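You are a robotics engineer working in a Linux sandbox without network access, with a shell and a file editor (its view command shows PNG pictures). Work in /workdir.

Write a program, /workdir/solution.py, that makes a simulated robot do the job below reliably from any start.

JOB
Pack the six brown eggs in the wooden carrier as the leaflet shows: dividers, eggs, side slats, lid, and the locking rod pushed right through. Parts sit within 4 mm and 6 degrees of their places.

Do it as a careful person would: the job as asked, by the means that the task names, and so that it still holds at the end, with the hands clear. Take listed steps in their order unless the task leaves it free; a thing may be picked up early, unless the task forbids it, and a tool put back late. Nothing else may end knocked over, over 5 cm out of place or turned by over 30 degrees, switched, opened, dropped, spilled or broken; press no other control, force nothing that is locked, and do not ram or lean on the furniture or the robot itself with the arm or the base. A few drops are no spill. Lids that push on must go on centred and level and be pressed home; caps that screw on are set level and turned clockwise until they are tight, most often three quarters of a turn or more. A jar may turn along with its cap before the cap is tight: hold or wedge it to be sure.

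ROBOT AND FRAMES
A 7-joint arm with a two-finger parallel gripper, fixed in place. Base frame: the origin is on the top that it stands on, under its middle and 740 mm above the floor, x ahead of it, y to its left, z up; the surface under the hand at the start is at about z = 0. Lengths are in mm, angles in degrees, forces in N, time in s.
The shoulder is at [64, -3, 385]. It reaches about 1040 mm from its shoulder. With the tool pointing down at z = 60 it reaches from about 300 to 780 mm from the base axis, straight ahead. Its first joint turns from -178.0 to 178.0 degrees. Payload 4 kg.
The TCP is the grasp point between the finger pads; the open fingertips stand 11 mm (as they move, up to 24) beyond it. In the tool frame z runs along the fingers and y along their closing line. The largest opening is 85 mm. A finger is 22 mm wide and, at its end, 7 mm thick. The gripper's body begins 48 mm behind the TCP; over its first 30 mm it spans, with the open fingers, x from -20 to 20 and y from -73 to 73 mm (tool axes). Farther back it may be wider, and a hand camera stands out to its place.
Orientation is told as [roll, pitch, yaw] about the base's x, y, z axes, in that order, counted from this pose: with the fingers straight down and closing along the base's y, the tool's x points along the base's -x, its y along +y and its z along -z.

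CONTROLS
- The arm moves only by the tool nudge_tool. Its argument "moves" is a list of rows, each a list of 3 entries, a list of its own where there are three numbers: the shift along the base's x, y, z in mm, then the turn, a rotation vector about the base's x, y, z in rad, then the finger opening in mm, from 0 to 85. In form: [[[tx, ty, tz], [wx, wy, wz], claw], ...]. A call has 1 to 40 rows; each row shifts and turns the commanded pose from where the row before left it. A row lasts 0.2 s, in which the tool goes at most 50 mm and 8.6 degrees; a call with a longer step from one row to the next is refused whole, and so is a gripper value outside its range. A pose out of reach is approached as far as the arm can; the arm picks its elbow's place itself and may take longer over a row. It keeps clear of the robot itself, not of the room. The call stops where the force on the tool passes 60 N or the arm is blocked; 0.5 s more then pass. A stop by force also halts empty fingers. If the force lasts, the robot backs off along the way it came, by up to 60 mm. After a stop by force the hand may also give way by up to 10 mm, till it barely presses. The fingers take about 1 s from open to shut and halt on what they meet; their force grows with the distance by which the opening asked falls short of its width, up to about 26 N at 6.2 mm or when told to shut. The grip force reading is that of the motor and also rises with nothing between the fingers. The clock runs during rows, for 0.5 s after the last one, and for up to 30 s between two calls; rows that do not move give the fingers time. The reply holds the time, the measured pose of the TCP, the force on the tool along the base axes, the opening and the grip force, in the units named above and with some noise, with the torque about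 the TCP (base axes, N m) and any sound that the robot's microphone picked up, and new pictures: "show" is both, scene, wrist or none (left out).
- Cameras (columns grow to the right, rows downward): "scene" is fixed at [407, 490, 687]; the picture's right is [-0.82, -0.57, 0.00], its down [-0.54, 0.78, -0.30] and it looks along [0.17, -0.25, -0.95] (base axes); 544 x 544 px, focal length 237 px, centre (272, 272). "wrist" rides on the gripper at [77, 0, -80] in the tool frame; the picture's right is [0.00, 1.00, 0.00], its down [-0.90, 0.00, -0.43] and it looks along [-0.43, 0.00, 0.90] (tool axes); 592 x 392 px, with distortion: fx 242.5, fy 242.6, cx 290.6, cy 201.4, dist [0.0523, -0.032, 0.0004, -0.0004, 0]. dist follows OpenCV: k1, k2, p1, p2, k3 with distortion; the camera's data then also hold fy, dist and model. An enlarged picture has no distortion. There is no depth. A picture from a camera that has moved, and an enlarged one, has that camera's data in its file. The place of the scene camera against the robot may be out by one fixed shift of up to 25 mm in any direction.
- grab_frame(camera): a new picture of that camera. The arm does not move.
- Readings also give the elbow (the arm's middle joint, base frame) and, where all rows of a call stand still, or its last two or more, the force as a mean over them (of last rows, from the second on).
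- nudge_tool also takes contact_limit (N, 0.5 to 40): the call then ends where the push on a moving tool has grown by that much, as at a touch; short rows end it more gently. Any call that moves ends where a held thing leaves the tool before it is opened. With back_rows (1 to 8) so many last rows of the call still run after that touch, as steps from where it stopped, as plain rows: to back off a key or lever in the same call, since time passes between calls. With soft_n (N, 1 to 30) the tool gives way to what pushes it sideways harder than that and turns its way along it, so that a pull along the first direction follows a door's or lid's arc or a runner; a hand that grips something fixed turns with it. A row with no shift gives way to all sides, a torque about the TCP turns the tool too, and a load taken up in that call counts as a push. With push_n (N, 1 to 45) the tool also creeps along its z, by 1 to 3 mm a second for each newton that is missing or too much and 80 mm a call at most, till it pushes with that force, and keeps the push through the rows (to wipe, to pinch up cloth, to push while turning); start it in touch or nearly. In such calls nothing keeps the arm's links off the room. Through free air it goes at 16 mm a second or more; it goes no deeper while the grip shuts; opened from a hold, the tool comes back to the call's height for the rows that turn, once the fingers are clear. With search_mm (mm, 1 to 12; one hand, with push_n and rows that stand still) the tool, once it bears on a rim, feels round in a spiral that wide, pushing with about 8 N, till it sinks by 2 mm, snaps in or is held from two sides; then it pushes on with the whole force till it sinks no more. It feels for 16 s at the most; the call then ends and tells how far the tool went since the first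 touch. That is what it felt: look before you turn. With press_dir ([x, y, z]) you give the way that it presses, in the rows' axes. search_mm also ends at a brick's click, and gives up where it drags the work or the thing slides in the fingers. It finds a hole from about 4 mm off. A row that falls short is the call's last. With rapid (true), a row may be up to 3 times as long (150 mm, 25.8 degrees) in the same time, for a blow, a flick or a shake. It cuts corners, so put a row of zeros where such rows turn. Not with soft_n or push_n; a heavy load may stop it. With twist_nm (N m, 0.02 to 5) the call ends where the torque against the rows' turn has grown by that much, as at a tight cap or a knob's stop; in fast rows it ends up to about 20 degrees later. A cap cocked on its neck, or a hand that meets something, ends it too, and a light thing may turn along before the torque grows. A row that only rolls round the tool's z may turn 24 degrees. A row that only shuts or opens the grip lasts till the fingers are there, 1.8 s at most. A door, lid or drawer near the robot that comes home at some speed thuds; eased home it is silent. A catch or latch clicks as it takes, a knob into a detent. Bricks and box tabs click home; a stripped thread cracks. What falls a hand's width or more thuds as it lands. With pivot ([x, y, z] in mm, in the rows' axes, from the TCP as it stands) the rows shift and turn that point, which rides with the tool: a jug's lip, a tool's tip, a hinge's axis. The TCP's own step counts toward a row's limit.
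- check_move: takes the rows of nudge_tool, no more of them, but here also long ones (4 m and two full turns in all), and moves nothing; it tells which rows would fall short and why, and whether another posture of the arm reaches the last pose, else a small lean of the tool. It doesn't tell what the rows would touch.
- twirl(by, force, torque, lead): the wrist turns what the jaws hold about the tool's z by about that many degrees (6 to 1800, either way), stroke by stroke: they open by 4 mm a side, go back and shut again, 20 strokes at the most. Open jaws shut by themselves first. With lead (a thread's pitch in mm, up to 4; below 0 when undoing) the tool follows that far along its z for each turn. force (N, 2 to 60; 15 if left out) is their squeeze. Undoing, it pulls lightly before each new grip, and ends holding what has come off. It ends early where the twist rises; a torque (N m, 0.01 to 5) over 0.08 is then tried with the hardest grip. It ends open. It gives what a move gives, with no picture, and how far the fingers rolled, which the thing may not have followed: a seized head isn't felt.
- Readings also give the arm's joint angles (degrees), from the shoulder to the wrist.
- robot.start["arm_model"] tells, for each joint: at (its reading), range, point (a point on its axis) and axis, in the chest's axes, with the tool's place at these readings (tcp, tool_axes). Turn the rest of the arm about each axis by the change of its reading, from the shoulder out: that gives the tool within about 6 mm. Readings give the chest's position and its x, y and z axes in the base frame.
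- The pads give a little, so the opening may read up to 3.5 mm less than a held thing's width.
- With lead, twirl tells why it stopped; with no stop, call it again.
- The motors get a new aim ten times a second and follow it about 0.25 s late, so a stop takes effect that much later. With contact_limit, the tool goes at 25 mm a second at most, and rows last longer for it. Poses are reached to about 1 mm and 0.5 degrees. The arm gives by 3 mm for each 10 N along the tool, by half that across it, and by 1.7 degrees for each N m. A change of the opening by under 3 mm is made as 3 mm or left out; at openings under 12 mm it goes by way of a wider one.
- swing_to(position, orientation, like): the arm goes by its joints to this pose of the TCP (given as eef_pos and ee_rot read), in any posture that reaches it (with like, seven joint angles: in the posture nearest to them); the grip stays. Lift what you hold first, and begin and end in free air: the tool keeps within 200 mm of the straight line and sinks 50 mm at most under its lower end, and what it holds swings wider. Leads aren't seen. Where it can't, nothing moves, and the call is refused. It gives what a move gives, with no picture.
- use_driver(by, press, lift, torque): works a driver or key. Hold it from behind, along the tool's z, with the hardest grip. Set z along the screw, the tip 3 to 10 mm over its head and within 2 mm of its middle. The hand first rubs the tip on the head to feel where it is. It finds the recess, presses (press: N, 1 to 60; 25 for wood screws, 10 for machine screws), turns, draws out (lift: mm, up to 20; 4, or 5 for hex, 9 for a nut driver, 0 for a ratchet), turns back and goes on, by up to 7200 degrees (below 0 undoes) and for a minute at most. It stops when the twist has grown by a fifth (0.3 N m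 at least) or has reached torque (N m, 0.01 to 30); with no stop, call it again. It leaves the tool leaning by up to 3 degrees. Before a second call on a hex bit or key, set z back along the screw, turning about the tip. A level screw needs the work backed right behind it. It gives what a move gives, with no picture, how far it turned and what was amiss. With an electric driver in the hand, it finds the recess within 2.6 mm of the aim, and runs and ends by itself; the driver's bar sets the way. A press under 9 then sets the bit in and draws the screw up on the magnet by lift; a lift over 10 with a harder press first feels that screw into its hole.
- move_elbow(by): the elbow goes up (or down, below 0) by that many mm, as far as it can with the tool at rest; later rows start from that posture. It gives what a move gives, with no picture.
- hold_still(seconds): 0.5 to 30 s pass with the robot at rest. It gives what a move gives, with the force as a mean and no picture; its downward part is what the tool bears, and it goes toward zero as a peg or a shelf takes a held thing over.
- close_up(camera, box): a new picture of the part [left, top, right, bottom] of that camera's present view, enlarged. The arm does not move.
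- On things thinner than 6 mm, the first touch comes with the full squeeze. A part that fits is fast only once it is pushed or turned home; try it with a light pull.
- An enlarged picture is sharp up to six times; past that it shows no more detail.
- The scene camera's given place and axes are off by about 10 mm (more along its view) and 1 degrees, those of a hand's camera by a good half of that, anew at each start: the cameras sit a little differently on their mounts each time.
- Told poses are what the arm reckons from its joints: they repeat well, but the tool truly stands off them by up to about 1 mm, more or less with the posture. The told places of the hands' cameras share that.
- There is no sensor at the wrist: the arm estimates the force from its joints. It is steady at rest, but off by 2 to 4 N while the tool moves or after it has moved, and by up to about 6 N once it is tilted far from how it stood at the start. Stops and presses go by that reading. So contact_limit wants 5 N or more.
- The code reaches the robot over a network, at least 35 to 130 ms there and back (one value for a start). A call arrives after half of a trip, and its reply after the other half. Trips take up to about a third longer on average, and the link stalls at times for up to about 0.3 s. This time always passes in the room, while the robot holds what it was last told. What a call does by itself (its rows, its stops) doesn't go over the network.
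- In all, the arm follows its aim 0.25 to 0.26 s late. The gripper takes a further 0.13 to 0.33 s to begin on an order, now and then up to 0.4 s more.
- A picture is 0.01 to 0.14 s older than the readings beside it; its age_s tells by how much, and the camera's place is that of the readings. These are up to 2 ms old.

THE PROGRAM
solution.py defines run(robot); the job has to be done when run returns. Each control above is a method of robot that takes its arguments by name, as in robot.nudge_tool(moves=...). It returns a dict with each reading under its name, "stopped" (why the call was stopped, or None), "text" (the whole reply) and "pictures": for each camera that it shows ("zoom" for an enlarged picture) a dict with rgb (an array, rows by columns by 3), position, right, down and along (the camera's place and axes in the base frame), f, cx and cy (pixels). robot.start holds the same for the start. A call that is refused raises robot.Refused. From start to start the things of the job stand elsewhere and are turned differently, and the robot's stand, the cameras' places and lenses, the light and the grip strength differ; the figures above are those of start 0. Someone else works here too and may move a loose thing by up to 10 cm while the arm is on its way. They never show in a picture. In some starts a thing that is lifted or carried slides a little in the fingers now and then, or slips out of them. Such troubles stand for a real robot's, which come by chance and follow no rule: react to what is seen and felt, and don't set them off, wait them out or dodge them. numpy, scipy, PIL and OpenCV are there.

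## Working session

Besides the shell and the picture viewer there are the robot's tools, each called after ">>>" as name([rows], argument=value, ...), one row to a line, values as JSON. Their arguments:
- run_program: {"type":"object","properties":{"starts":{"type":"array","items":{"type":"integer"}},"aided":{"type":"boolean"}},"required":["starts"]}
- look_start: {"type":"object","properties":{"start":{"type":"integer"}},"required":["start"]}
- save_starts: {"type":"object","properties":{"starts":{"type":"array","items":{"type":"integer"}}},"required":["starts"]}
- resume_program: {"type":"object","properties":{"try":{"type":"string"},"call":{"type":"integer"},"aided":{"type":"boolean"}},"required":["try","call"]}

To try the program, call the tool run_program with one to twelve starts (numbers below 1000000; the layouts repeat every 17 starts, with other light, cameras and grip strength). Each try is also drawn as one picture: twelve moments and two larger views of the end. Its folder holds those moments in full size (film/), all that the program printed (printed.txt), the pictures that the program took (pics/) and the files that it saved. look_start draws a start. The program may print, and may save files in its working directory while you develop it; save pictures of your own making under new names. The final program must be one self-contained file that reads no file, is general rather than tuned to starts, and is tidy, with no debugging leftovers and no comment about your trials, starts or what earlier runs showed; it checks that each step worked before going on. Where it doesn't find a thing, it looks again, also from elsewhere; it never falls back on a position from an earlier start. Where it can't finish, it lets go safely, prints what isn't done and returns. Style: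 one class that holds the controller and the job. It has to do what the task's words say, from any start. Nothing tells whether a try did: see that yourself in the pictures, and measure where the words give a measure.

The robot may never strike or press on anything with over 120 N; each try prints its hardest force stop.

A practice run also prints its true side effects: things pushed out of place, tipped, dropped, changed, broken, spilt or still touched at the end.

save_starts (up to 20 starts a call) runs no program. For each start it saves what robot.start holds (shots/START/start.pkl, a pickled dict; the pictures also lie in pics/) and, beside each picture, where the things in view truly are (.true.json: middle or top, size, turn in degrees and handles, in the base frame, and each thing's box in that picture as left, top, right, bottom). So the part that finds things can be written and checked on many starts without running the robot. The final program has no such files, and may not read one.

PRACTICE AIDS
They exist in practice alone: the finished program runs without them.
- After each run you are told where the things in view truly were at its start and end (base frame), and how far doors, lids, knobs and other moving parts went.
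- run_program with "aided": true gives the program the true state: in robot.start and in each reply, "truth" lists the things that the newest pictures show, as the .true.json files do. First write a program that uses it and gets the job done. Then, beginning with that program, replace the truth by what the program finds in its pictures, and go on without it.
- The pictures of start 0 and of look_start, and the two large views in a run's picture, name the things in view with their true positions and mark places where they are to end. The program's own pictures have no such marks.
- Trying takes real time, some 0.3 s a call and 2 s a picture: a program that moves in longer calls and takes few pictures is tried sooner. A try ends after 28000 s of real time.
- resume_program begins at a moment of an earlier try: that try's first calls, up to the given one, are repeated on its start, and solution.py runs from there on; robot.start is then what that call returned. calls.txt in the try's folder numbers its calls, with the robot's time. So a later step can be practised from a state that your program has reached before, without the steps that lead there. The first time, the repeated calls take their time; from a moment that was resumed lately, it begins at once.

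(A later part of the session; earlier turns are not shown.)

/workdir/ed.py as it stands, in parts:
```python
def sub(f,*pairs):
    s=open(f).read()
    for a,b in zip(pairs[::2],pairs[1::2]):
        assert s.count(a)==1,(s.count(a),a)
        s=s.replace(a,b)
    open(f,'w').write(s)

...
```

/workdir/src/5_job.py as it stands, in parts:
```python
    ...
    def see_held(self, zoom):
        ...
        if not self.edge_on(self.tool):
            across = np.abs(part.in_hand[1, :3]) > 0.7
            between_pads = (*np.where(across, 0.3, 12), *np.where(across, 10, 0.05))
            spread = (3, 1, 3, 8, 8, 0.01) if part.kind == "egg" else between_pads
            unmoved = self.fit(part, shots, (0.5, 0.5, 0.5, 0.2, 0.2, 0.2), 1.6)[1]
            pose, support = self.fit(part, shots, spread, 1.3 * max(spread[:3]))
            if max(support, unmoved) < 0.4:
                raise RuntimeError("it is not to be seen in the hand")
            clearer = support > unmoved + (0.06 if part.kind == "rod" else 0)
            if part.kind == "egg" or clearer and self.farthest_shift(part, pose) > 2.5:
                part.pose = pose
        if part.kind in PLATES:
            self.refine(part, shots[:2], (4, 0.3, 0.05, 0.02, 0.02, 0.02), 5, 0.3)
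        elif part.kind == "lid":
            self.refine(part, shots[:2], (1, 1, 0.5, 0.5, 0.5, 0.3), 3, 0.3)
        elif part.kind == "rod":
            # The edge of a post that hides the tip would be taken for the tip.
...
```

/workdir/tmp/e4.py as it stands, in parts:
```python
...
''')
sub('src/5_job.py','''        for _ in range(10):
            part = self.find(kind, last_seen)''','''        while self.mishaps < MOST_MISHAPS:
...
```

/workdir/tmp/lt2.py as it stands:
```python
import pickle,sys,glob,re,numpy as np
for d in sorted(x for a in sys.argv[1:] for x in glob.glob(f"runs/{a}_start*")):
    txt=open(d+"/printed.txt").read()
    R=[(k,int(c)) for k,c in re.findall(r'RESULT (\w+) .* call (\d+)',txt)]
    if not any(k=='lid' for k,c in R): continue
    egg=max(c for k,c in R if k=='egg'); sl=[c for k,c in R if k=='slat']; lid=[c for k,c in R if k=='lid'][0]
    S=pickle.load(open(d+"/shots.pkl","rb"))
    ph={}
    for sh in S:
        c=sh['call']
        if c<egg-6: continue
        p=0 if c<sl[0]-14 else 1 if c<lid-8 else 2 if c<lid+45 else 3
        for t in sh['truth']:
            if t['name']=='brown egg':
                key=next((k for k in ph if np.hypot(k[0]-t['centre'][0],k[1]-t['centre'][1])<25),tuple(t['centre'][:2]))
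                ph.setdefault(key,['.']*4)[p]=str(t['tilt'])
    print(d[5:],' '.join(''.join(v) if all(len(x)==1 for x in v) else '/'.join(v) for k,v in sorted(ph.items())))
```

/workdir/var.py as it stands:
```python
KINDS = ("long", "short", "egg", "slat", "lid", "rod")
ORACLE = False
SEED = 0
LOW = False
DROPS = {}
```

```bash
cd /workdir && cp -r src tmp/src_v7 && python3 - <<'E'
from ed import sub
sub('src/5_job.py','clearer = support > unmoved + (0.06 if part.kind == "rod" else 0)','clearer = support > unmoved + (0.06 if part.kind == "rod" else 0.04)')
E
grep -n "clearer" src/5_job.py; ./mk.sh tail.py var.py; wc -l src/*.py; cat src/5_job.py | sed -n 1,165p
```

```text
187:            clearer = support > unmoved + (0.06 if part.kind == "rod" else 0.04)
188:            if part.kind == "egg" or clearer and self.farthest_shift(part, pose) > 2.5:
   328 src/1_head.py
   229 src/2_motion.py
   260 src/3_vision.py
   251 src/4_find.py
   808 src/5_job.py
  1876 total
    # ---------------------------------------------------------------- handling

    def refine(self, thing, shots, spread, span, least=0.45):
        """Fits a thing to the pictures and keeps the result if enough of its edges were found."""
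        pose, support = self.fit(thing, shots, spread, span)
        if support >= least:
            thing.pose = pose
        return support >= least

    def set_carrier(self, pose):
        self.carrier.pose = pose
        for thing in self.things:
            if thing.seat is not None:
                thing.pose = pose @ thing.seat

    def see_carrier(self, shots, play=4):
        """Measures the carrier, and tells whether it was seen.

        Half of its edges still fit when it has slid along one of its sides, so a poor fit is tried from nearby too.
        """
        known, spread = self.carrier.pose, (play, play, 0.3, 0.03, 0.03, play / 5)
        pose, support = self.fit(self.carrier, shots, spread, 1.5 * play)
        seen, fits = support >= 0.45, []
        for by, way in product((-24, -18, -12, -6, 6, 12, 18, 24), np.eye(3)[:2]) if support < 0.62 else ():
            self.set_carrier(known @ self.pose(by * way))
            fits.append(self.fit(self.carrier, shots, (4, 4, 0.3, 0.03, 0.03, 2), 6))
        other, better = max(fits, key=lambda each: each[1], default=(None, 0))
        if better > max(0.6, support + 0.1):
            pose, seen = other, True
        self.set_carrier(self.pose((*pose[:2, 3], 0), self.yaw_of(pose)) if seen else known)
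        return seen

    def study_carrier(self):
        """Finds the carrier, with its x pointing away from the robot, and calibrates both cameras on it."""
        sides = [(-45, 330, 5, 0), (-135, 260, -5, 0), (-160, 260, -5, 0), (-90, 240, 15, 120), (-90, 250, 20, 0),
                 (-90, 240, 15, -120), (0, 350, 10, 0), (45, 260, 0, 0), (0, 250, 25, 0), (0, 200, 15, 0)]
        last_seen = []
        for attempt in range(5):
            self.carrier = self.find("carrier", last_seen)
            bearing = self.bearing_of(self.carrier.pose[:3, 3])
            yaw = bearing + self.wrap(self.yaw_of(self.carrier.pose) - bearing, 180)
            self.set_carrier(self.pose((*self.carrier.pose[:2, 3], 0), yaw))
            if self.calibrate([self.look_at(self.carrier, yaw + turn, *view) for turn, *view in sides]):
                self.travel(self.from_arm_coordinates((bearing - 25 * attempt, 300, 340, bearing, 0, 0)))
                measured = self.carrier.pose
                seen = self.calibrate_scene() and self.see_carrier([self.look_at(self.carrier, yaw, 250)], 1)
                if seen and self.farthest_shift(self.carrier, measured) < 4:
                    return
            last_seen = [self.middle_of(self.carrier)]
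            self.forget([self.carrier])
            self.uncalibrate()
        raise RuntimeError("the cameras could not be calibrated on the carrier")

    def find_carrier(self):
        """Finds the carrier again after it has been moved; by its lid, once that is on."""
        packed = [self.carrier] + [thing for thing in self.things if thing.seat is not None]
        mark = next((thing for thing in packed if thing.kind == "lid"), self.carrier)
        self.forget(packed)
        try:
            found = self.find(mark.kind, [self.middle_of(mark)])
        finally:
            self.things += packed
        self.forget([found])
        yaw = self.yaw_of(self.carrier.pose)
        yaw += self.wrap(self.yaw_of(found.pose) - yaw, 180)
        self.set_carrier(self.pose((*found.pose[:2, 3], 0), yaw))

    def check_carrier(self):
        """Looks whether the carrier still stands where it did, and else finds it again."""
        shots = [self.look_at(self.carrier, self.yaw_of(self.carrier.pose), 280), self.scene_shot(self.carrier)]
        if not self.see_carrier(shots, 8):
            self.find_carrier()

    def resting_spread(self, part, play):
        """The spread for a part that may have been pushed about on what it rests on."""
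        upright = np.abs(part.pose[2, :3]) > 0.7
        return (*np.where(upright, 0.5, play), *np.where(upright, play / 2, 0.1))

    def approach(self, part, grasp, opening, spread=None):
        """Comes near a part in two stages, measuring it at each. grasp is the tool's pose in the part's frame."""
        self.grip(opening)
        for above, go in ((100, self.travel), (20, self.reach)):
            tool = self.backed(part.pose @ grasp, 30)
            go(self.within_reach(self.raised(tool, above)))
            shot = self.shoot(self.corners_of(part))
            if not self.refine(part, [shot], spread or self.resting_spread(part, 4), 2 + above / 16):
                raise RuntimeError("it is no longer where it was")

    def take(self, part, tool, thickness):
        """Comes down on a part from just above it and grips it."""
        opening = self.claw
        self.settle(self.backed(tool, 22), [(0, 0, 42)], (1, 0.4, 0.8))
        self.move(self.backed(self.command, -22), 8, contact_limit=10)
        if np.linalg.norm((self.tool - tool)[:3, 3]) > 3.5:
            raise RuntimeError("the fingers met something on their way to it")
        if part.kind == "egg" or self.lean_of(part.pose) > 45:
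            self.settle(tool, [(0, 0, 20)], (0.8, 0.3, 0.5))
        if part.kind in PLATES and thickness > 20 and self.depth_beside(part, tool) < 2:
            self.feel_ground(part)
        if part.kind == "egg":
            self.grip(thickness - 6)
            self.grip_gently()
        else:
            self.grip(max(0.0, thickness - 9))
        if not max(2.0, thickness - 4.5) < self.width < 1.15 * thickness + 2:
            self.grip(opening)
            raise RuntimeError("the fingers missed it")
        part.in_hand, part.origin, self.held = self.inv(self.tool) @ part.pose, part.pose, part
        self.square_held()

    def depth_beside(self, plate, tool):
        """How far the fingertips reach past the middle plane of a plate that lies between them edge to edge."""
        tips = [(side, 0, self.tip_length(self.width)) for side in (-11, 11)]
        return (self.apply(self.inv(plate.pose) @ tool, tips)[:, 1] * np.sign(plate.pose[:3, 1] @ tool[:3, 2])).max()

    def feel_ground(self, plate):
        """Lowers the fingertips to the ground beside a flat plate, which also tells how high the plate lies."""
        if not self.move(self.backed(self.command, -9), 0.6, contact_limit=6):
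            self.move(self.backed(self.command, 0.3))
            plate.pose = self.raised(plate.pose, 2 - self.depth_beside(plate, self.tool))

    def holding(self):
        return self.held is not None and self.width > self.claw + 1.5

    def square_held(self):
        """The pads centre what they hold, and lay its faces along their own."""
        part = self.held
        if part.kind != "egg":
            across = part.in_hand[:3, np.abs(part.in_hand[1, :3]).argmax()]
            part.in_hand = self.turned(part.in_hand, self.turn_between(across, (0, np.sign(across[1]), 0)), (0, 0, 15))
        part.in_hand[1, 3] -= self.apply(part.in_hand, self.shapes[part.kind].middle)[1]

    def lift(self, by):
        self.reach(self.raised(self.command, by), 8)

    def let_go(self, opening):
        if self.held:
            self.held.pose = self.tool @ self.held.in_hand
        self.held = None
        self.grip(opening)
        self.move(self.backed(self.command, 40), 10)

    def farthest_shift(self, part, pose):
        corners = self.shapes[part.kind].corners
        return np.linalg.norm(self.apply(pose, corners) - self.apply(part.pose, corners), axis=1).max()

    def edge_on(self, tool):
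        """Whether the scene camera lies in the plane of the finger pads, and so cannot see a thin part slide."""
        ray = tool[:3, 3] - self.views["scene"]["position"]
        return self.held.kind in (*PLATES, "rod") and abs(ray @ tool[:3, 1]) < 0.22 * np.linalg.norm(ray)

    def held_shots(self, zoom):
        """Pictures of these points of the held part, of the carrier, and of the whole part."""
        part = self.held
        if not self.holding():
            raise RuntimeError("it has slipped from the fingers")
        self.square_held()
        return [self.shoot(self.apply(self.tool @ part.in_hand, zoom)),
                self.shoot(self.corners_of(self.carrier), "scene" if part.kind == "rod" else "wrist"),
                self.scene_shot(part)]

    def shows_carrier(self, shot):
        """Whether enough of the carrier is in the picture and not hidden by the hand."""
        return len(self.visible_edges(self.carrier, self.carrier.pose, shot)) > 40
```

>>> run_program(starts=[170,168,171,172], aided=true)

```text
start 170: the program ran to its end; ended at 1239 s after 702 calls; force stops 0; side effects: none; picture: runs/062_start170/film.png
truly, at the start (base frame, mm): egg carrier middle [544.0, 83.0, 64.0], turned 24.0 degrees; long divider middle [366.0, -116.0, 24.0], turned 66.0 degrees; short divider middle [439.0, -148.0, 24.0], turned 66.0 degrees; side slat middle [329.0, -99.0, 26.0], turned 66.0 degrees; short divider middle [403.0, -132.0, 24.0], turned 66.0 degrees; side slat middle [293.0, -83.0, 26.0], turned 66.0 degrees; brown egg middle [672.0, 210.0, 37.0], turned 47.0 degrees; brown egg middle [723.0, 265.0, 37.0], turned 47.0 degrees; brown egg middle [774.0, 320.0, 37.0], turned 47.0 degrees; brown egg middle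 [726.0, 159.0, 37.0], turned 47.0 degrees; brown egg middle [778.0, 214.0, 37.0], turned 47.0 degrees; brown egg middle [829.0, 269.0, 37.0], turned 47.0 degrees; carrier lid middle [623.0, 415.0, 15.0], turned 21.0 degrees; locking rod middle [292.0, 64.0, 28.0], turned -44.0 degrees; slotted board middle [366.0, -116.0, 9.0], turned 66.0 degrees; rod rest middle [291.0, 64.0, 15.0], turned 46.0 degrees
truly, at the end (base frame, mm): egg carrier middle [544.0, 83.0, 64.0], turned 24.0 degrees; side slat middle [519.0, 138.0, 56.0], turned 24.0 degrees; carrier lid middle [545.0, 83.0, 87.0], turned 24.0 degrees; locking rod middle [541.0, 82.0, 109.0], turned 114.0 degrees; carrier leaflet middle [278.0, 243.0, 133.0], turned 45.0 degrees; rod rest middle [291.0, 64.0, 15.0], turned 46.0 degrees; egg board middle [750.0, 239.0, 7.0], turned 47.0 degrees; slotted board middle [366.0, -116.0, 9.0], turned 66.0 degrees

start 168: the program ran to its end; ended at 1533 s after 887 calls; force stops 0; side effects: none; picture: runs/062_start168/film.png
truly, at the start (base frame, mm): egg carrier middle [488.0, 83.0, 64.0], turned 50.0 degrees; long divider middle [325.0, -191.0, 24.0], turned 39.0 degrees; short divider middle [376.0, -253.0, 24.0], turned 39.0 degrees; side slat middle [300.0, -160.0, 26.0], turned 39.0 degrees; short divider middle [351.0, -222.0, 24.0], turned 39.0 degrees; side slat middle [274.0, -129.0, 26.0], turned 39.0 degrees; brown egg middle [658.0, 166.0, 37.0], turned 37.0 degrees; brown egg middle [718.0, 211.0, 37.0], turned 37.0 degrees; brown egg middle [778.0, 256.0, 37.0], turned 37.0 degrees; brown egg middle [703.0, 106.0, 37.0], turned 37.0 degrees; brown egg middle [763.0, 151.0, 37.0], turned 37.0 degrees; brown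 egg middle [823.0, 196.0, 37.0], turned 37.0 degrees; carrier lid middle [621.0, 329.0, 15.0], turned 38.0 degrees; locking rod middle [195.0, -125.0, 28.0], turned -45.0 degrees; slotted board middle [325.0, -191.0, 9.0], turned 39.0 degrees; rod rest middle [194.0, -125.0, 15.0], turned 45.0 degrees
truly, at the end (base frame, mm): egg carrier middle [488.0, 84.0, 64.0], turned 50.0 degrees; side slat middle [442.0, 122.0, 56.0], turned 50.0 degrees; carrier lid middle [488.0, 83.0, 87.0], turned 50.0 degrees; locking rod middle [485.0, 80.0, 109.0], turned 140.0 degrees; carrier leaflet middle [258.0, 292.0, 133.0], turned 43.0 degrees; egg board middle [740.0, 181.0, 7.0], turned 37.0 degrees; slotted board middle [325.0, -191.0, 9.0], turned 39.0 degrees; rod rest middle [194.0, -125.0, 15.0], turned 45.0 degrees

start 171: the program ran to its end; ended at 1543 s after 908 calls; force stops 0; side effects: none; picture: runs/062_start171/film.png
truly, at the start (base frame, mm): egg carrier middle [451.0, 47.0, 64.0], turned 51.0 degrees; long divider middle [326.0, -171.0, 24.0], turned 49.0 degrees; short divider middle [387.0, -223.0, 24.0], turned 49.0 degrees; side slat middle [296.0, -145.0, 26.0], turned 49.0 degrees; short divider middle [356.0, -197.0, 24.0], turned 49.0 degrees; side slat middle [265.0, -119.0, 26.0], turned 49.0 degrees; brown egg middle [648.0, 183.0, 37.0], turned 32.0 degrees; brown egg middle [712.0, 222.0, 37.0], turned 32.0 degrees; brown egg middle [776.0, 261.0, 37.0], turned 32.0 degrees; brown egg middle [687.0, 119.0, 37.0], turned 32.0 degrees; brown egg middle [751.0, 158.0, 37.0], turned 32.0 degrees; brown egg middle [815.0, 197.0, 37.0], turned 32.0 degrees; carrier lid middle [628.0, 348.0, 15.0], turned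 45.0 degrees; locking rod middle [252.0, 22.0, 28.0], turned -48.0 degrees; slotted board middle [326.0, -171.0, 9.0], turned 49.0 degrees
truly, at the end (base frame, mm): egg carrier middle [452.0, 47.0, 64.0], turned 51.0 degrees; side slat middle [406.0, 84.0, 56.0], turned 51.0 degrees; carrier lid middle [451.0, 47.0, 87.0], turned 51.0 degrees; locking rod middle [449.0, 43.0, 109.0], turned 141.0 degrees; carrier leaflet middle [300.0, 288.0, 133.0], turned 46.0 degrees; rod rest middle [251.0, 21.0, 15.0], turned 42.0 degrees; slotted board middle [326.0, -171.0, 9.0], turned 49.0 degrees; egg board middle [731.0, 190.0, 7.0], turned 31.0 degrees

start 172: the program ran to its end; ended at 1399 s after 805 calls; force stops 0; side effects: none; picture: runs/062_start172/film.png
truly, at the start (base frame, mm): egg carrier middle [503.0, 100.0, 64.0], turned 40.0 degrees; long divider middle [360.0, -98.0, 24.0], turned 71.0 degrees; short divider middle [436.0, -124.0, 24.0], turned 71.0 degrees; side slat middle [322.0, -85.0, 26.0], turned 71.0 degrees; short divider middle [398.0, -111.0, 24.0], turned 71.0 degrees; side slat middle [284.0, -72.0, 26.0], turned 71.0 degrees; brown egg middle [679.0, 211.0, 37.0], turned 42.0 degrees; brown egg middle [735.0, 261.0, 37.0], turned 42.0 degrees; brown egg middle [791.0, 311.0, 37.0], turned 42.0 degrees; brown egg middle [729.0, 155.0, 37.0], turned 42.0 degrees; brown egg middle [785.0, 205.0, 37.0], turned 42.0 degrees; brown egg middle [841.0, 255.0, 37.0], turned 42.0 degrees; carrier lid middle [603.0, 317.0, 15.0], turned 44.0 degrees; locking rod middle [208.0, 0.0, 28.0], turned -42.0 degrees; carrier leaflet middle [307.0, 294.0, 133.0], turned 45.0 degrees
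truly, at the end (base frame, mm): egg carrier middle [504.0, 100.0, 64.0], turned 40.0 degrees; side slat middle [464.0, 146.0, 56.0], turned 40.0 degrees; carrier lid middle [504.0, 99.0, 87.0], turned 40.0 degrees; locking rod middle [501.0, 96.0, 109.0], turned 130.0 degrees; carrier leaflet middle [307.0, 294.0, 133.0], turned 45.0 degrees; slotted board middle [360.0, -98.0, 9.0], turned 71.0 degrees; rod rest middle [207.0, 0.0, 15.0], turned 48.0 degrees; egg board middle [760.0, 233.0, 7.0], turned 42.0 degrees
```

```bash
cd /workdir && python3 tmp/lt2.py 062; grep -h "Trouble" runs/062_*/printed.txt | cut -c1-200; python3 ev.py 062 700 | cut -c1-700 | head -60
```

```text
062_start168 2333 1111 1111 2222 0222 0223
062_start170 1112 3333 1111 1222 2222 2222
062_start171 2222 2222 2333 2222 1333 1112
062_start172 1222 2222 2222 2222 3444 2333
Trouble with the short divider: it lies too far askew in the fingers.
Trouble with the lid: it is no longer where it was.
062_start168/printed.txt +long113 +short153 T193:lies too far askew in fingers. [379,-250,24]y39t180 +short292 +egg353 +egg408 +egg457 +egg507 +egg600 +egg651 +slat720 +slat761 +lid796 +rod886 DONE
062_start170/printed.txt +long118 +short155 +short192 +egg249 +egg292 +egg336 +egg385 +egg428 +egg470 +slat539 +slat579 +lid623 +rod701 DONE
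062_start171/printed.txt +long120 +short161 +short201 +egg254 +egg299 +egg378 +egg456 +egg534 +egg581 +egg644 +slat713 +slat752 T770:is no longer where was. [452,46,180]y51t0 +lid836 +rod907 DONE
062_start172/printed.txt +long117 +short157 +short195 +egg245 +egg322 +egg363 +egg407 +egg517 +egg565 +slat638 +slat677 +lid723 +rod804 DONE
```

```bash
cd /workdir && cat tail.py | head -120; cat var.py; sed -n 1,80p runs/062_start171/printed.txt | cut -c1-220
```

```text
import pickle as _pk, traceback as _tb
np.set_printoptions(suppress=True, precision=2, linewidth=200)
_N = {"carrier": "egg carrier", "long": "long divider", "short": "short divider", "slat": "side slat", "egg": "brown egg", "lid": "carrier lid", "rod": "locking rod"}
def _six(T): return np.array([*T[:3, 3], *Rotation.from_matrix(T[:3, :3]).as_euler("ZYX", degrees=True)])
def _moved(s, t, T): t.pose = T; return t
def _who(): return [f.name for f in _tb.extract_stack() if f.name not in ("fit", "refine", "_who")][-1]
class _Spy:
    def __init__(s, robot):
        s.r = robot; s.start = robot.start; s.Refused = robot.Refused; s.n = 0; s.truth = robot.start.get("truth") or []; s.seen = set(); s.note(s.truth, False)
    def note(s, truth, show=True):
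        for t in truth or []:
            key = (t["name"], *t["centre"], t["tilt"])
            if not any(o[0] == key[0] and np.abs(np.subtract(o[1:], key[1:])).max() < 2 for o in s.seen):
                s.seen.add(key)
                if show: print("   TRUTH", t["name"], [int(c) for c in t["centre"]], t["yaw"], t["tilt"])
    def __getattr__(s, name):
        def call(**k):
            s.n += 1
            try: r = getattr(s.r, name)(**k)
            except s.Refused as e: print("REFUSED", name, str(k)[:200], e); raise
            if "eef_pos" in r:
                extra = {a: b for a, b in r.items() if a not in ("stopped", "text", "time_s", "eef_pos", "ee_rot", "ft_force", "torque", "width", "grasp_force", "joint angles", "elbow", "chest position", "chest axes", "pictures", "truth", "mean force") and "joints allow" not in a}
                print(f" #{s.n} {name[:5]} t{r['time_s']} p{r['eef_pos']} r{r['ee_rot']} F{r['ft_force']} M{r['torque']} w{r['width']} g{r['grasp_force']} q{[int(a) for a in r['joint angles']]}", r["stopped"] or "", extra or "")
            if r.get("truth") and r.get("pictures"): s.truth = r["truth"]; s.note(s.truth)
            return r
        return call
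class Dev(EggPacker):
    shots = []
    def shoot(s, *a, **k):
        sh = super().shoot(*a, **k); sh.id = len(s.shots)
        s.shots.append(dict(vars(sh), smooth={}, rgb=None, fits=[], call=s.robot.n, truth=s.robot.truth, held=s.held and (s.held.kind, s.held.in_hand), fix=dict(s.camera_fix), things=[(t.kind, t.pose.copy()) for t in s.things])); return sh
    def fit(s, thing, shots, spread, span):
        T0 = thing.pose; T, sup = super().fit(thing, shots, spread, span)
        if not getattr(s, "quiet", False):
            print(f"  fit {thing.kind} {[h.id for h in shots]} {_who()} sup {sup:.2f} ev {EggPacker.evidence(s, _moved(s, thing, T), shots) if _who() in ("approach", "check_seated", "see_rod") else 0:.2f}{_moved(s, thing, T0) and ""} d{_six(s.inv(thing.pose) @ T)} -> {_six(T)}", ("hand " + str(_six(np.diag([1, -1, -1, 1]) @ s.inv(s.tool) @ T))) if thing is s.held else "")
            for h in shots: s.shots[h.id]["fix"] = dict(s.camera_fix); s.shots[h.id]["fits"].append((thing.kind, T, s.visible_edges(thing, T, h)))
        return T, sup
    def settle(s, *a, **k):
        n = s.robot.n; e = super().settle(*a, **k); print("  settle", s.robot.n - n, e.round(2).tolist()); return e
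    def _q(name):
        def f(s, *a, **k):
            was = getattr(s, "quiet", False); s.quiet = True
            try: return getattr(EggPacker, name)(s, *a, **k)
            finally: s.quiet = was
        return f
    def calibrate(s, shots):
        s.quiet = True; ok = super().calibrate(shots); s.quiet = False; print("CAL", ok, _six(s.camera_fix["wrist"]), _six(s.carrier.pose)); return ok
    def apparent_carrier(s, shot):
        was = getattr(s, "quiet", False); s.quiet = True; r = super().apparent_carrier(shot); s.quiet = was
        if not was: print("CAL scene", shot.id, round(r[1], 2))
        return r
    def note(s, guesses, shots, spread, *a):
        n = len(s.things); s.quiet = True; s.log = []; super().note(guesses, shots, spread, *a); s.quiet = False
        print("  cand", [h.id for h in shots], *[f"{k}:{sup:.2f}{[int(v) for v in _six(T)]}".replace(" ", "") for sup, k, T in sorted(s.log, key=lambda e: -e[0])[:9]])
        for t in s.things[n:]:
            print("  noted", t.kind, _six(t.pose))
            for h in shots: s.shots[h.id]["fits"].append((t.kind, t.pose, s.visible_edges(t, t.pose, h)))
    cands = []
    def evidence(s, thing, shots, *a):
        v = super().evidence(thing, shots, *a)
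        m = s.middle_of(thing); name = dict(_N, rack="slotted board", board="egg board")[thing.kind]
        d = min([np.linalg.norm(m - t["centre"]) for h in shots for t in s.shots[h.id]["truth"] if t["name"] == name] + [999])
        s.cands.append(dict(kind=thing.kind, pose=thing.pose, shots=[h.id for h in shots], v=v, d=d, things=[(t.kind, t.pose.copy()) for t in s.things]))
        if not s.quiet: print("  evid", thing.kind, round(v, 2)); return v
        if not any(T is thing.pose for _, _, T in s.log): s.log.append((v, thing.kind + "*" * int(d < 3.5), thing.pose))
        if ORACLE: v = 0.6 + v / 3 if d < (3.5 if s.carrier else 15) else 0
        return v
    dropped = {}
    def bring(s, seat, by, zoom):
        kind = s.held.kind; key = (kind, len([t for t in s.things if t.seat is not None]))
        rng = np.random.default_rng(int(abs(s.views["scene"]["position"][0]) * 100) + key[1] + SEED)
        if key not in s.dropped and rng.random() < DROPS.get(kind, 0):
            s.dropped[key] = 1; u = rng.uniform(0, 1); s.move(s.raised(s.command, u * (TRAVEL_Z - s.command[2, 3])))
            print("DROP", kind, round(u, 2), s.tool[:3, 3], "call", s.robot.n); s.claw = min(85, s.width + 9); s.move(s.raised(s.command, 25), 8); raise RuntimeError("dropped")
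        s.dropped[key] = 1
        return super().bring(seat, by, zoom)
    def carry_low(s, target):
        key = ("egg", len([t for t in s.things if t.seat is not None]))
        rng = np.random.default_rng(int(abs(s.views["scene"]["position"][0]) * 100) + key[1] + SEED)
        if key not in s.dropped and rng.random() < DROPS.get("egg", 0):
            s.dropped[key] = 1; u = rng.uniform(0.35, 1.0); L = s.line(s.command, target, 5); super().carry_low(L[int(u * len(L))])
            if LOW: s.move(s.raised(s.command, -75), 5, contact_limit=6); s.move(s.raised(s.command, 3))
            c = s.claw; print("DROP egg", round(u, 2), s.tool[:3, 3], "call", s.robot.n); s.grip(min(85, s.width + 10)); s.move(s.overhead(s.command, 140)); s.grip(c); raise RuntimeError("dropped")
        s.dropped[key] = 1; super().carry_low(target); print("  carried at", s.tool[2, 3])
    def lay_on_post(s, *a): print("LAY_ON_POST call", s.robot.n); return super().lay_on_post(*a)
    def stand_egg(s, *a): print("STAND_EGG call", s.robot.n); return super().stand_egg(*a)
    def survey(s, turn): print("SURVEY", turn); return super().survey(turn)
    def find(s, kind, last_seen=()): print("FIND", kind, len(last_seen)); return super().find(kind, last_seen)
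    def find_carrier(s): print("REFIND carrier"); return super().find_carrier()
    def pack(s, kind, place, seat, *a):
        if kind not in KINDS: return
        try: super().pack(kind, place, seat, *a)
        except RuntimeError as e:
            if not DROPS: raise
            raise
        t = next(t for t in s.things if t.seat is seat); print("RESULT", kind, _six(s.inv(s.carrier.pose @ seat) @ t.pose), "call", s.robot.n)
def run(robot):
    d = Dev(_Spy(robot))
    try: d.run()
    except Exception:
        print("ERROR", _tb.format_exc().replace("\n", " | ")[-330:]); d.robot.grab_frame(camera="scene"); d.shoot()
    _pk.dump(d.cands, open("cands.pkl", "wb")); _pk.dump(robot.start, open("start.pkl", "wb")); _pk.dump(d.shots, open("shots.pkl", "wb")); print(" \n" * 1500)
KINDS = ("long", "short", "egg", "slat", "lid", "rod")
ORACLE = False
SEED = 0
LOW = False
DROPS = {}
 #1 nudge t1.1 p[524.9, -142.7, 370.4] r[-0.1, 0.0, 0.1] F[-0.8, 0.7, 0.3] M[-0.16, -0.01, 0.06] w85.1 g0.1 q[10, 30, 46, 80, -21, 78, -143]  
FIND carrier 0
SURVEY 0
 #2 swing t3.9 p[564.4, -28.0, 380.9] r[0.1, 6.0, 71.6] F[-0.2, -2.3, -0.7] M[0.37, -0.03, -0.06] w85.1 g0.1 q[1, 29, 1, 72, 4, 80, -109]  
 #3 swing t7.4 p[628.5, 126.6, 390.0] r[0.0, 11.8, 143.5] F[-0.3, 0.1, -1.0] M[0.01, -0.03, 0.13] w85.1 g0.0 q[17, 33, 0, 64, 10, 75, -56]  
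 #4 swing t11.0 p[605.5, 383.2, 401.0] r[0.0, 17.9, -145.1] F[0.4, -0.5, 0.8] M[0.09, 0.08, -0.03] w85.1 g0.0 q[34, 37, -2, 56, 1, 68, 0]  
   TRUTH carrier leaflet [300, 288, 133] 46.0 0
 #6 swing t13.2 p[675.0, 256.5, 401.7] r[0.2, 17.9, -157.4] F[-0.2, 2.0, 0.8] M[-0.28, 0.09, -0.13] w85.1 g0.0 q[23, 37, 0, 56, 0, 68, 0]  
 #7 swing t14.6 p[715.8, 115.6, 401.7] r[-0.2, 17.9, -170.1] F[-0.5, 1.4, 0.4] M[-0.12, 0.09, -0.08] w85.1 g0.1 q[9, 37, 0, 56, 0, 68, 0]  
   TRUTH egg board [731, 190, 7] 31.0 0
 #9 swing t16.1 p[725.6, -28.4, 401.0] r[-0.1, 17.9, 177.5] F[0.7, 0.1, -0.1] M[-0.05, 0.28, -0.03] w85.1 g0.0 q[-2, 37, 0, 56, 0, 68, 0]  
 #10 swing t17.6 p[703.1, -172.1, 401.4] r[0.1, 17.9, 165.1] F[-0.3, -0.3, -0.4] M[0.11, 0.02, 0.05] w85.1 g0.1 q[-14, 37, 1, 56, 0, 68, 0]  
 #12 swing t20.3 p[570.3, -428.1, 400.3] r[-0.2, 17.9, 139.8] F[-0.4, 0.3, 0.2] M[0.01, 0.02, 0.03] w85.1 g0.0 q[-39, 37, 0, 56, 0, 68, 0]  
 #14 swing t22.1 p[460.3, -427.1, 400.8] r[-0.1, 14.5, 133.2] F[0.9, 0.6, -0.3] M[-0.07, 0.26, 0.02] w85.1 g0.1 q[-45, 28, 2, 72, -1, 65, 1]  
 #15 swing t23.7 p[341.0, -400.6, 400.9] r[-0.1, 10.0, 125.3] F[0.8, -0.9, -0.8] M[0.18, 0.14, -0.03] w85.1 g0.0 q[-54, 18, 1, 86, 0, 65, 1]  
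 #17 swing t25.5 p[449.4, -297.6, 400.4] r[0.1, 9.9, 142.7] F[-1.1, 0.1, 0.2] M[-0.07, -0.12, -0.03] w85.1 g0.1 q[-37, 18, 0, 86, 0, 65, 0]  
 #18 swing t27.2 p[520.8, -166.8, 400.9] r[0.2, 9.9, 160.0] F[-0.7, 0.0, 0.2] M[-0.11, -0.14, -0.04] w85.1 g0.0 q[-20, 18, 0, 86, 0, 65, 0]  
 #20 swing t29.1 p[549.7, -8.0, 400.9] r[0.2, 9.8, 179.1] F[0.7, 0.5, 1.2] M[-0.01, 0.21, -0.03] w85.1 g0.0 q[-1, 18, 0, 86, 0, 65, 0]  
 #21 swing t30.6 p[532.8, 128.4, 400.3] r[0.2, 9.8, -165.2] F[0.4, 0.9, 0.6] M[-0.04, 0.02, -0.01] w85.1 g0.0 q[15, 18, 0, 86, 0, 65, 0]  
 #23 swing t32.6 p[380.8, 28.7, 392.8] r[-0.1, 2.2, -175.1] F[-1.1, -1.4, 0.3] M[0.27, -0.19, 0.06] w85.1 g0.0 q[8, 1, 3, 107, 0, 68, 0]  
   TRUTH rod rest [251, 21, 15] 42.0 0
 #25 swing t34.4 p[370.0, -86.5, 392.6] r[0.1, 1.9, 164.4] F[-0.9, -0.2, 0.0] M[0.16, -0.09, -0.07] w85.1 g0.1 q[-2, 1, 13, 107, 0, 68, 0]  
 #26 swing t36.5 p[334.2, -168.6, 392.6] r[-0.1, 1.9, 148.2] F[-0.2, 0.0, -0.3] M[0.07, 0.14, -0.04] w85.1 g0.1 q[-30, 1, 1, 107, 0, 68, 0]  
 #27 swing t38.1 p[267.2, -246.7, 392.4] r[-0.2, 2.3, 129.9] F[-0.7, 0.8, -0.7] M[0.04, 0.09, 0.02] w85.1 g0.1 q[-39, 1, 11, 107, 0, 68, 0]  
 #29 nudge t69.4 p[267.3, -246.5, 392.4] r[-0.1, 2.3, 130.0] F[-1.0, 0.8, -0.1] M[0.02, 0.08, 0.04] w85.1 g0.1 q[-39, 1, 11, 107, 0, 68, 0]  
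 #30 swing t71.3 p[351.4, -166.0, 373.3] r[0.0, 9.1, 136.5] F[-0.5, 0.0, 0.7] M[0.03, -0.07, 0.01] w85.1 g0.1 q[-27, 0, 0, 113, 3, 57, -17]  
 #31 swing t73.1 p[392.5, -73.4, 354.2] r[0.0, 16.1, 143.5] F[-0.5, -1.3, 0.5] M[0.26, -0.07, 0.04] w85.1 g0.1 q[-16, -1, -10, 120, 11, 47, -37]  
 #32 swing t75.4 p[394.9, 11.4, 334.1] r[-0.1, 22.9, 149.7] F[0.3, 0.8, -0.3] M[-0.11, 0.08, 0.05] w85.1 g0.1 q[15, -1, -1, 127, 25, 40, -64]  
 #33 swing t77.8 p[368.9, 79.0, 314.3] r[-0.2, 30.1, 156.4] F[-0.5, -0.7, 1.0] M[0.2, 0.03, 0.08] w85.1 g0.0 q[25, 0, -13, 135, 45, 39, -97]  
  cand [9] carrier:0.77[445,47,5,51,0,0] carrier:0.49[442,54,25,51,1,0] carrier:0.42[444,41,-27,51,-1,-1] carrier:0.35[456,67,3,55,0,0] carrier:0.32[415,33,-18,69,0,0] carrier:0.31[429,41,-28,68,1,0] carrier:0.29[469,81,
  noted carrier [445.97  47.32   5.49  51.69   0.24  -0.11]
 #35 swing t99.7 p[419.4, 107.5, 310.7] r[-0.2, 19.5, 168.9] F[-2.3, 0.6, 0.3] M[-0.06, -0.23, 0.03] w85.1 g0.1 q[24, 6, -1, 123, 20, 36, -51]  
 #36 swing t103.0 p[466.5, 50.8, 305.5] r[0.0, 5.2, -173.4] F[-0.5, 0.7, -0.4] M[-0.17, 0.13, 0.0] w85.1 g0.1 q[6, 16, 0, 107, 0, 51, 0]  
 #37 swing t103.9 p[467.2, 50.0, 295.8] r[0.0, 5.2, -173.4] F[0.3, 1.1, 0.7] M[0.01, 0.11, 0.04] w85.1 g0.0 q[6, 17, 0, 107, 0, 49, 0]  
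 #39 swing t108.7 p[449.9, 17.0, 225.2] r[-0.1, -4.8, 96.7] F[-0.3, -0.7, -0.2] M[0.25, 0.06, -0.02] w85.1 g0.0 q[0, 25, 1, 112, -7, 43, -75]  
 #41 swing t110.8 p[436.8, 18.3, 225.8] r[-0.1, -4.9, 71.7] F[-1.1, -0.8, -1.1] M[0.14, -0.15, -0.11] w85.1 g0.1 q[0, 22, 2, 116, -8, 39, -99]  
 #43 swing t112.6 p[457.9, 76.3, 214.8] r[-0.1, 5.8, 109.9] F[-0.9, -0.3, 0.6] M[0.09, 0.02, 0.01] w85.1 g0.1 q[14, 27, 0, 111, 8, 41, -91]  
 #44 swing t114.3 p[498.3, 160.3, 206.4] r[0.0, 15.1, 141.7] F[-0.7, 0.0, -0.9] M[0.01, -0.06, 0.14] w85.1 g0.0 q[28, 32, -1, 106, 23, 37, -86]  
 #46 swing t116.2 p[413.9, 73.2, 213.4] r[-0.1, 20.2, 141.9] F[1.1, -0.2, -1.3] M[0.06, 0.33, -0.03] w85.1 g0.0 q[27, 20, 0, 129, 42, 26, -103]  
 #48 swing t118.3 p[349.7, -28.2, 206.5] r[0.0, 15.2, 141.7] F[-1.2, 1.7, 0.2] M[-0.08, -0.04, -0.1] w85.1 g0.0 q[6, 13, 0, 142, 39, 16, -81]  
 #50 swing t120.0 p[354.3, -27.8, 243.8] r[0.1, 15.2, 141.7] F[-0.6, 0.6, 0.0] M[-0.02, 0.02, -0.08] w85.1 g0.0 q[4, 7, 0, 138, 25, 25, -65]  
 #51 swing t121.5 p[364.1, -27.4, 305.2] r[0.1, 15.2, 141.7] F[0.6, -1.2, -1.4] M[0.1, 0.14, -0.08] w85.1 g0.0 q[2, 0, -2, 129, 16, 40, -55]  
 #52 swing t125.1 p[421.0, 22.2, 310.2] r[0.0, 12.5, -177.0] F[-0.7, 0.8, 0.2] M[-0.12, -0.02, 0.01] w85.1 g0.0 q[-1, 6, -4, 121, 1, 40, -1]  
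 #53 swing t128.7 p[448.7, 52.4, 316.5] r[0.1, 9.9, -128.3] F[-1.4, -1.4, 0.8] M[0.16, -0.21, 0.0] w85.1 g0.1 q[0, 12, -1, 110, -9, 50, 55]  
 #55 swing t131.2 p[443.3, 63.7, 305.6] r[0.2, -0.1, -83.4] F[-0.4, -1.7, -0.3] M[0.3, -0.06, 0.12] w85.1 g0.0 q[8, 17, -1, 105, 0, 56, 86]  
 #56 swing t132.7 p[443.5, 63.5, 227.3] r[0.2, -0.1, -83.5] F[-1.3, 0.1, 1.0] M[0.06, -0.1, -0.11] w85.1 g0.1 q[8, 24, -1, 112, 1, 42, 86]  
 #58 swing t134.6 p[416.9, 35.7, 219.7] r[0.1, 11.6, -104.1] F[-1.3, -0.2, 0.9] M[0.04, -0.04, -0.1] w85.1 g0.0 q[-4, 21, 0, 121, -19, 35, 96]  
 #59 swing t136.4 p[410.9, 18.7, 213.1] r[-0.2, 19.9, -118.8] F[-1.6, -0.8, 2.3] M[0.1, 0.06, -0.15] w85.1 g0.1 q[-14, 21, 0, 128, -39, 30, 110]  
 #60 swing t138.1 p[412.7, 5.7, 209.6] r[0.3, 24.9, -128.1] F[-1.3, 1.0, 1.9] M[-0.13, 0.1, -0.06] w85.1 g0.1 q[-21, 21, -2, 133, -56, 27, 122]  
 #62 swing t140.6 p[425.4, 22.4, 195.0] r[-0.2, 14.9, -128.3] F[-0.6, 0.2, 0.2] M[-0.18, 0.0, -0.03] w85.1 g0.1 q[-5, 23, 2, 127, -34, 25, 90]  
 #63 nudge t142.0 p[425.2, 22.2, 166.1] r[-0.2, 14.9, -128.3] F[-1.1, 1.5, 2.0] M[-0.3, 0.09, 0.0] w85.1 g0.1 q[-9, 28, -2, 129, -38, 18, 95]  
CAL True [-0.26 -5.86  5.65  0.27 -0.32 -0.22] [452.1   46.64  -0.03  51.42   0.02  -0.01]
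 #65 nudge t156.9 p[425.0, 21.6, 195.0] r[-0.1, 15.0, -128.3] F[-0.3, 0.7, -0.2] M[-0.14, 0.05, -0.13] w85.1 g0.0 q[-6, 23, 1, 128, -34, 24, 90]  
 #66 swing t158.7 p[425.3, 21.6, 305.1] r[0.2, 15.1, -128.3] F[-1.4, 0.0, -0.2] M[0.01, -0.05, -0.17] w85.1 g0.1 q[-7, 9, 0, 118, -18, 45, 71]  
 #67 swing t163.1 p[357.8, 36.9, 339.3] r[-0.2, -0.1, -172.7] F[-0.6, 1.3, -0.6] M[-0.13, -0.01, 0.07] w85.1 g0.0 q[7, 3, 1, 116, 0, 60, 0]  
CAL scene 20 0.88
CAL scene 21 0.87
 #70 swing t169.5 p[421.3, -1.9, 317.8] r[-0.3, 15.7, -145.4] F[-2.1, 0.8, 1.4] M[-0.09, -0.08, -0.14] w85.1 g0.1 q[-5, 6, 4, 120, -17, 43, 56]  
 #71 swing t172.3 p[418.7, 4.6, 304.9] r[-0.2, 25.1, -128.6] F[-0.9, 0.5, 1.8] M[-0.1, 0.1, -0.07] w85.1 g0.1 q[-17, 8, 3, 124, -35, 44, 97]  
 #72 swing t174.4 p[418.1, 4.6, 209.3] r[0.0, 24.9, -128.3] F[-0.3, 1.5, 1.7] M[-0.23, 0.17, 0.09] w85.1 g0.2 q[-20, 22, -1, 132, -55, 28, 121]  
  fit carrier [22] see_carrier sup 0.86 ev 0.00 d[-0.36 -0.15  0.26 -0.03  0.   -0.  ] -> [452.    46.27   0.23  51.39   0.02  -0.01] 
FIND long 0
 #74 nudge t205.7 p[418.3, 4.6, 209.6] r[0.0, 24.9, -128.2] F[-0.3, 1.6, 1.7] M[-0.27, 0.16, 0.09] w85.1 g0.0 q[-20, 22, -1, 132, -55, 28, 121]  
 #75 swing t207.9 p[418.5, 4.5, 304.8] r[0.2, 25.0, -128.5] F[-0.3, 0.5, 1.6] M[-0.08, 0.09, -0.11] w85.1 g0.0 q[-18, 8, 0, 124, -35, 43, 96]  
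 #76 swing t211.2 p[396.0, -105.3, 310.7] r[0.2, 19.2, -173.7] F[0.1, 2.0, 1.0] M[-0.2, 0.11, -0.15] w85.1 g0.1 q[-22, 2, 4, 127, -18, 34, 46]  
 #77 swing t214.3 p[324.0, -165.1, 315.2] r[0.0, 14.0, 147.8] F[-0.5, 0.6, -0.7] M[0.0, 0.01, -0.04] w85.1 g0.1 q[-24, -2, 7, 129, 0, 38, 0]  
 #79 swing t216.5 p[283.8, -270.4, 314.2] r[0.0, 10.3, 147.9] F[-0.2, 0.1, 0.5] M[0.06, 0.24, -0.04] w85.1 g0.0 q[-51, 6, 2, 120, -5, 44, 26]  
 #81 swing t218.8 p[365.1, -180.0, 314.4] r[-0.2, 9.9, 147.8] F[-1.7, 0.1, -0.5] M[-0.01, -0.3, 0.1] w85.1 g0.0 q[-29, 6, 1, 119, 0, 44, -1]  
 #82 swing t220.7 p[401.3, -83.7, 314.7] r[-0.2, 10.0, 147.9] F[-1.0, 0.3, 0.0] M[-0.07, -0.06, 0.1] w85.1 g0.0 q[-10, 6, 0, 119, 4, 45, -24]  
  cand [23, 24, 25] rack*:0.67[326,-171,0,49,0,0] rack:0.46[356,-197,0,49,0,0] rack:0.43[386,-223,0,49,0,0] rack:0.36[277,-130,0,49,0,0] rack:0.25[244,-101,0,49,0,0] rack:0.20[295,-131,0,139,0,0] rack:0.18[315,-95,0,139,
  noted rack [ 326.14 -171.61    0.45   49.47   -0.     -0.01]
  cand [23, 24, 25] slat*:0.99[265,-119,10,49,0,0] slat*:0.97[295,-145,10,49,0,0] long*:0.84[326,-171,10,49,0,0] short*:0.73[356,-197,10,49,0,1] short*:0.70[387,-224,10,49,0,-2] short:0.67[322,-175,10,49,0,0] long:0.35[3
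  noted slat [ 265.25 -119.07   10.69   49.46   -0.      0.58]
  noted slat [ 295.86 -145.41   10.49   49.4    -0.     -0.11]
  noted long [ 326.16 -171.41   10.45   49.4    -0.     -0.16]
  noted short [ 356.26 -197.12   10.33   49.29    0.      1.65]
  noted short [ 387.87 -224.25   10.44   49.36   -0.01   -2.19]
 #84 nudge t240.7 p[401.3, -83.6, 314.6] r[-0.2, 10.0, 147.8] F[-1.0, 0.4, 0.2] M[-0.08, -0.06, 0.11] w23.7 g0.1 q[-10, 6, 0, 119, 4, 45, -24]  
 #85 swing t245.1 p[385.6, -140.9, 309.4] r[-0.1, 10.9, -168.2] F[-0.3, 2.4, 0.5] M[-0.36, 0.14, -0.1] w23.7 g0.2 q[-29, 7, 0, 118, -10, 45, 48]  
 #86 swing t248.8 p[320.8, -177.4, 304.9] r[0.4, 11.9, -130.5] F[1.0, -0.4, -0.1] M[0.1, 0.2, 0.05] w23.7 g0.0 q[-45, 8, 1, 119, -15, 53, 104]  
```

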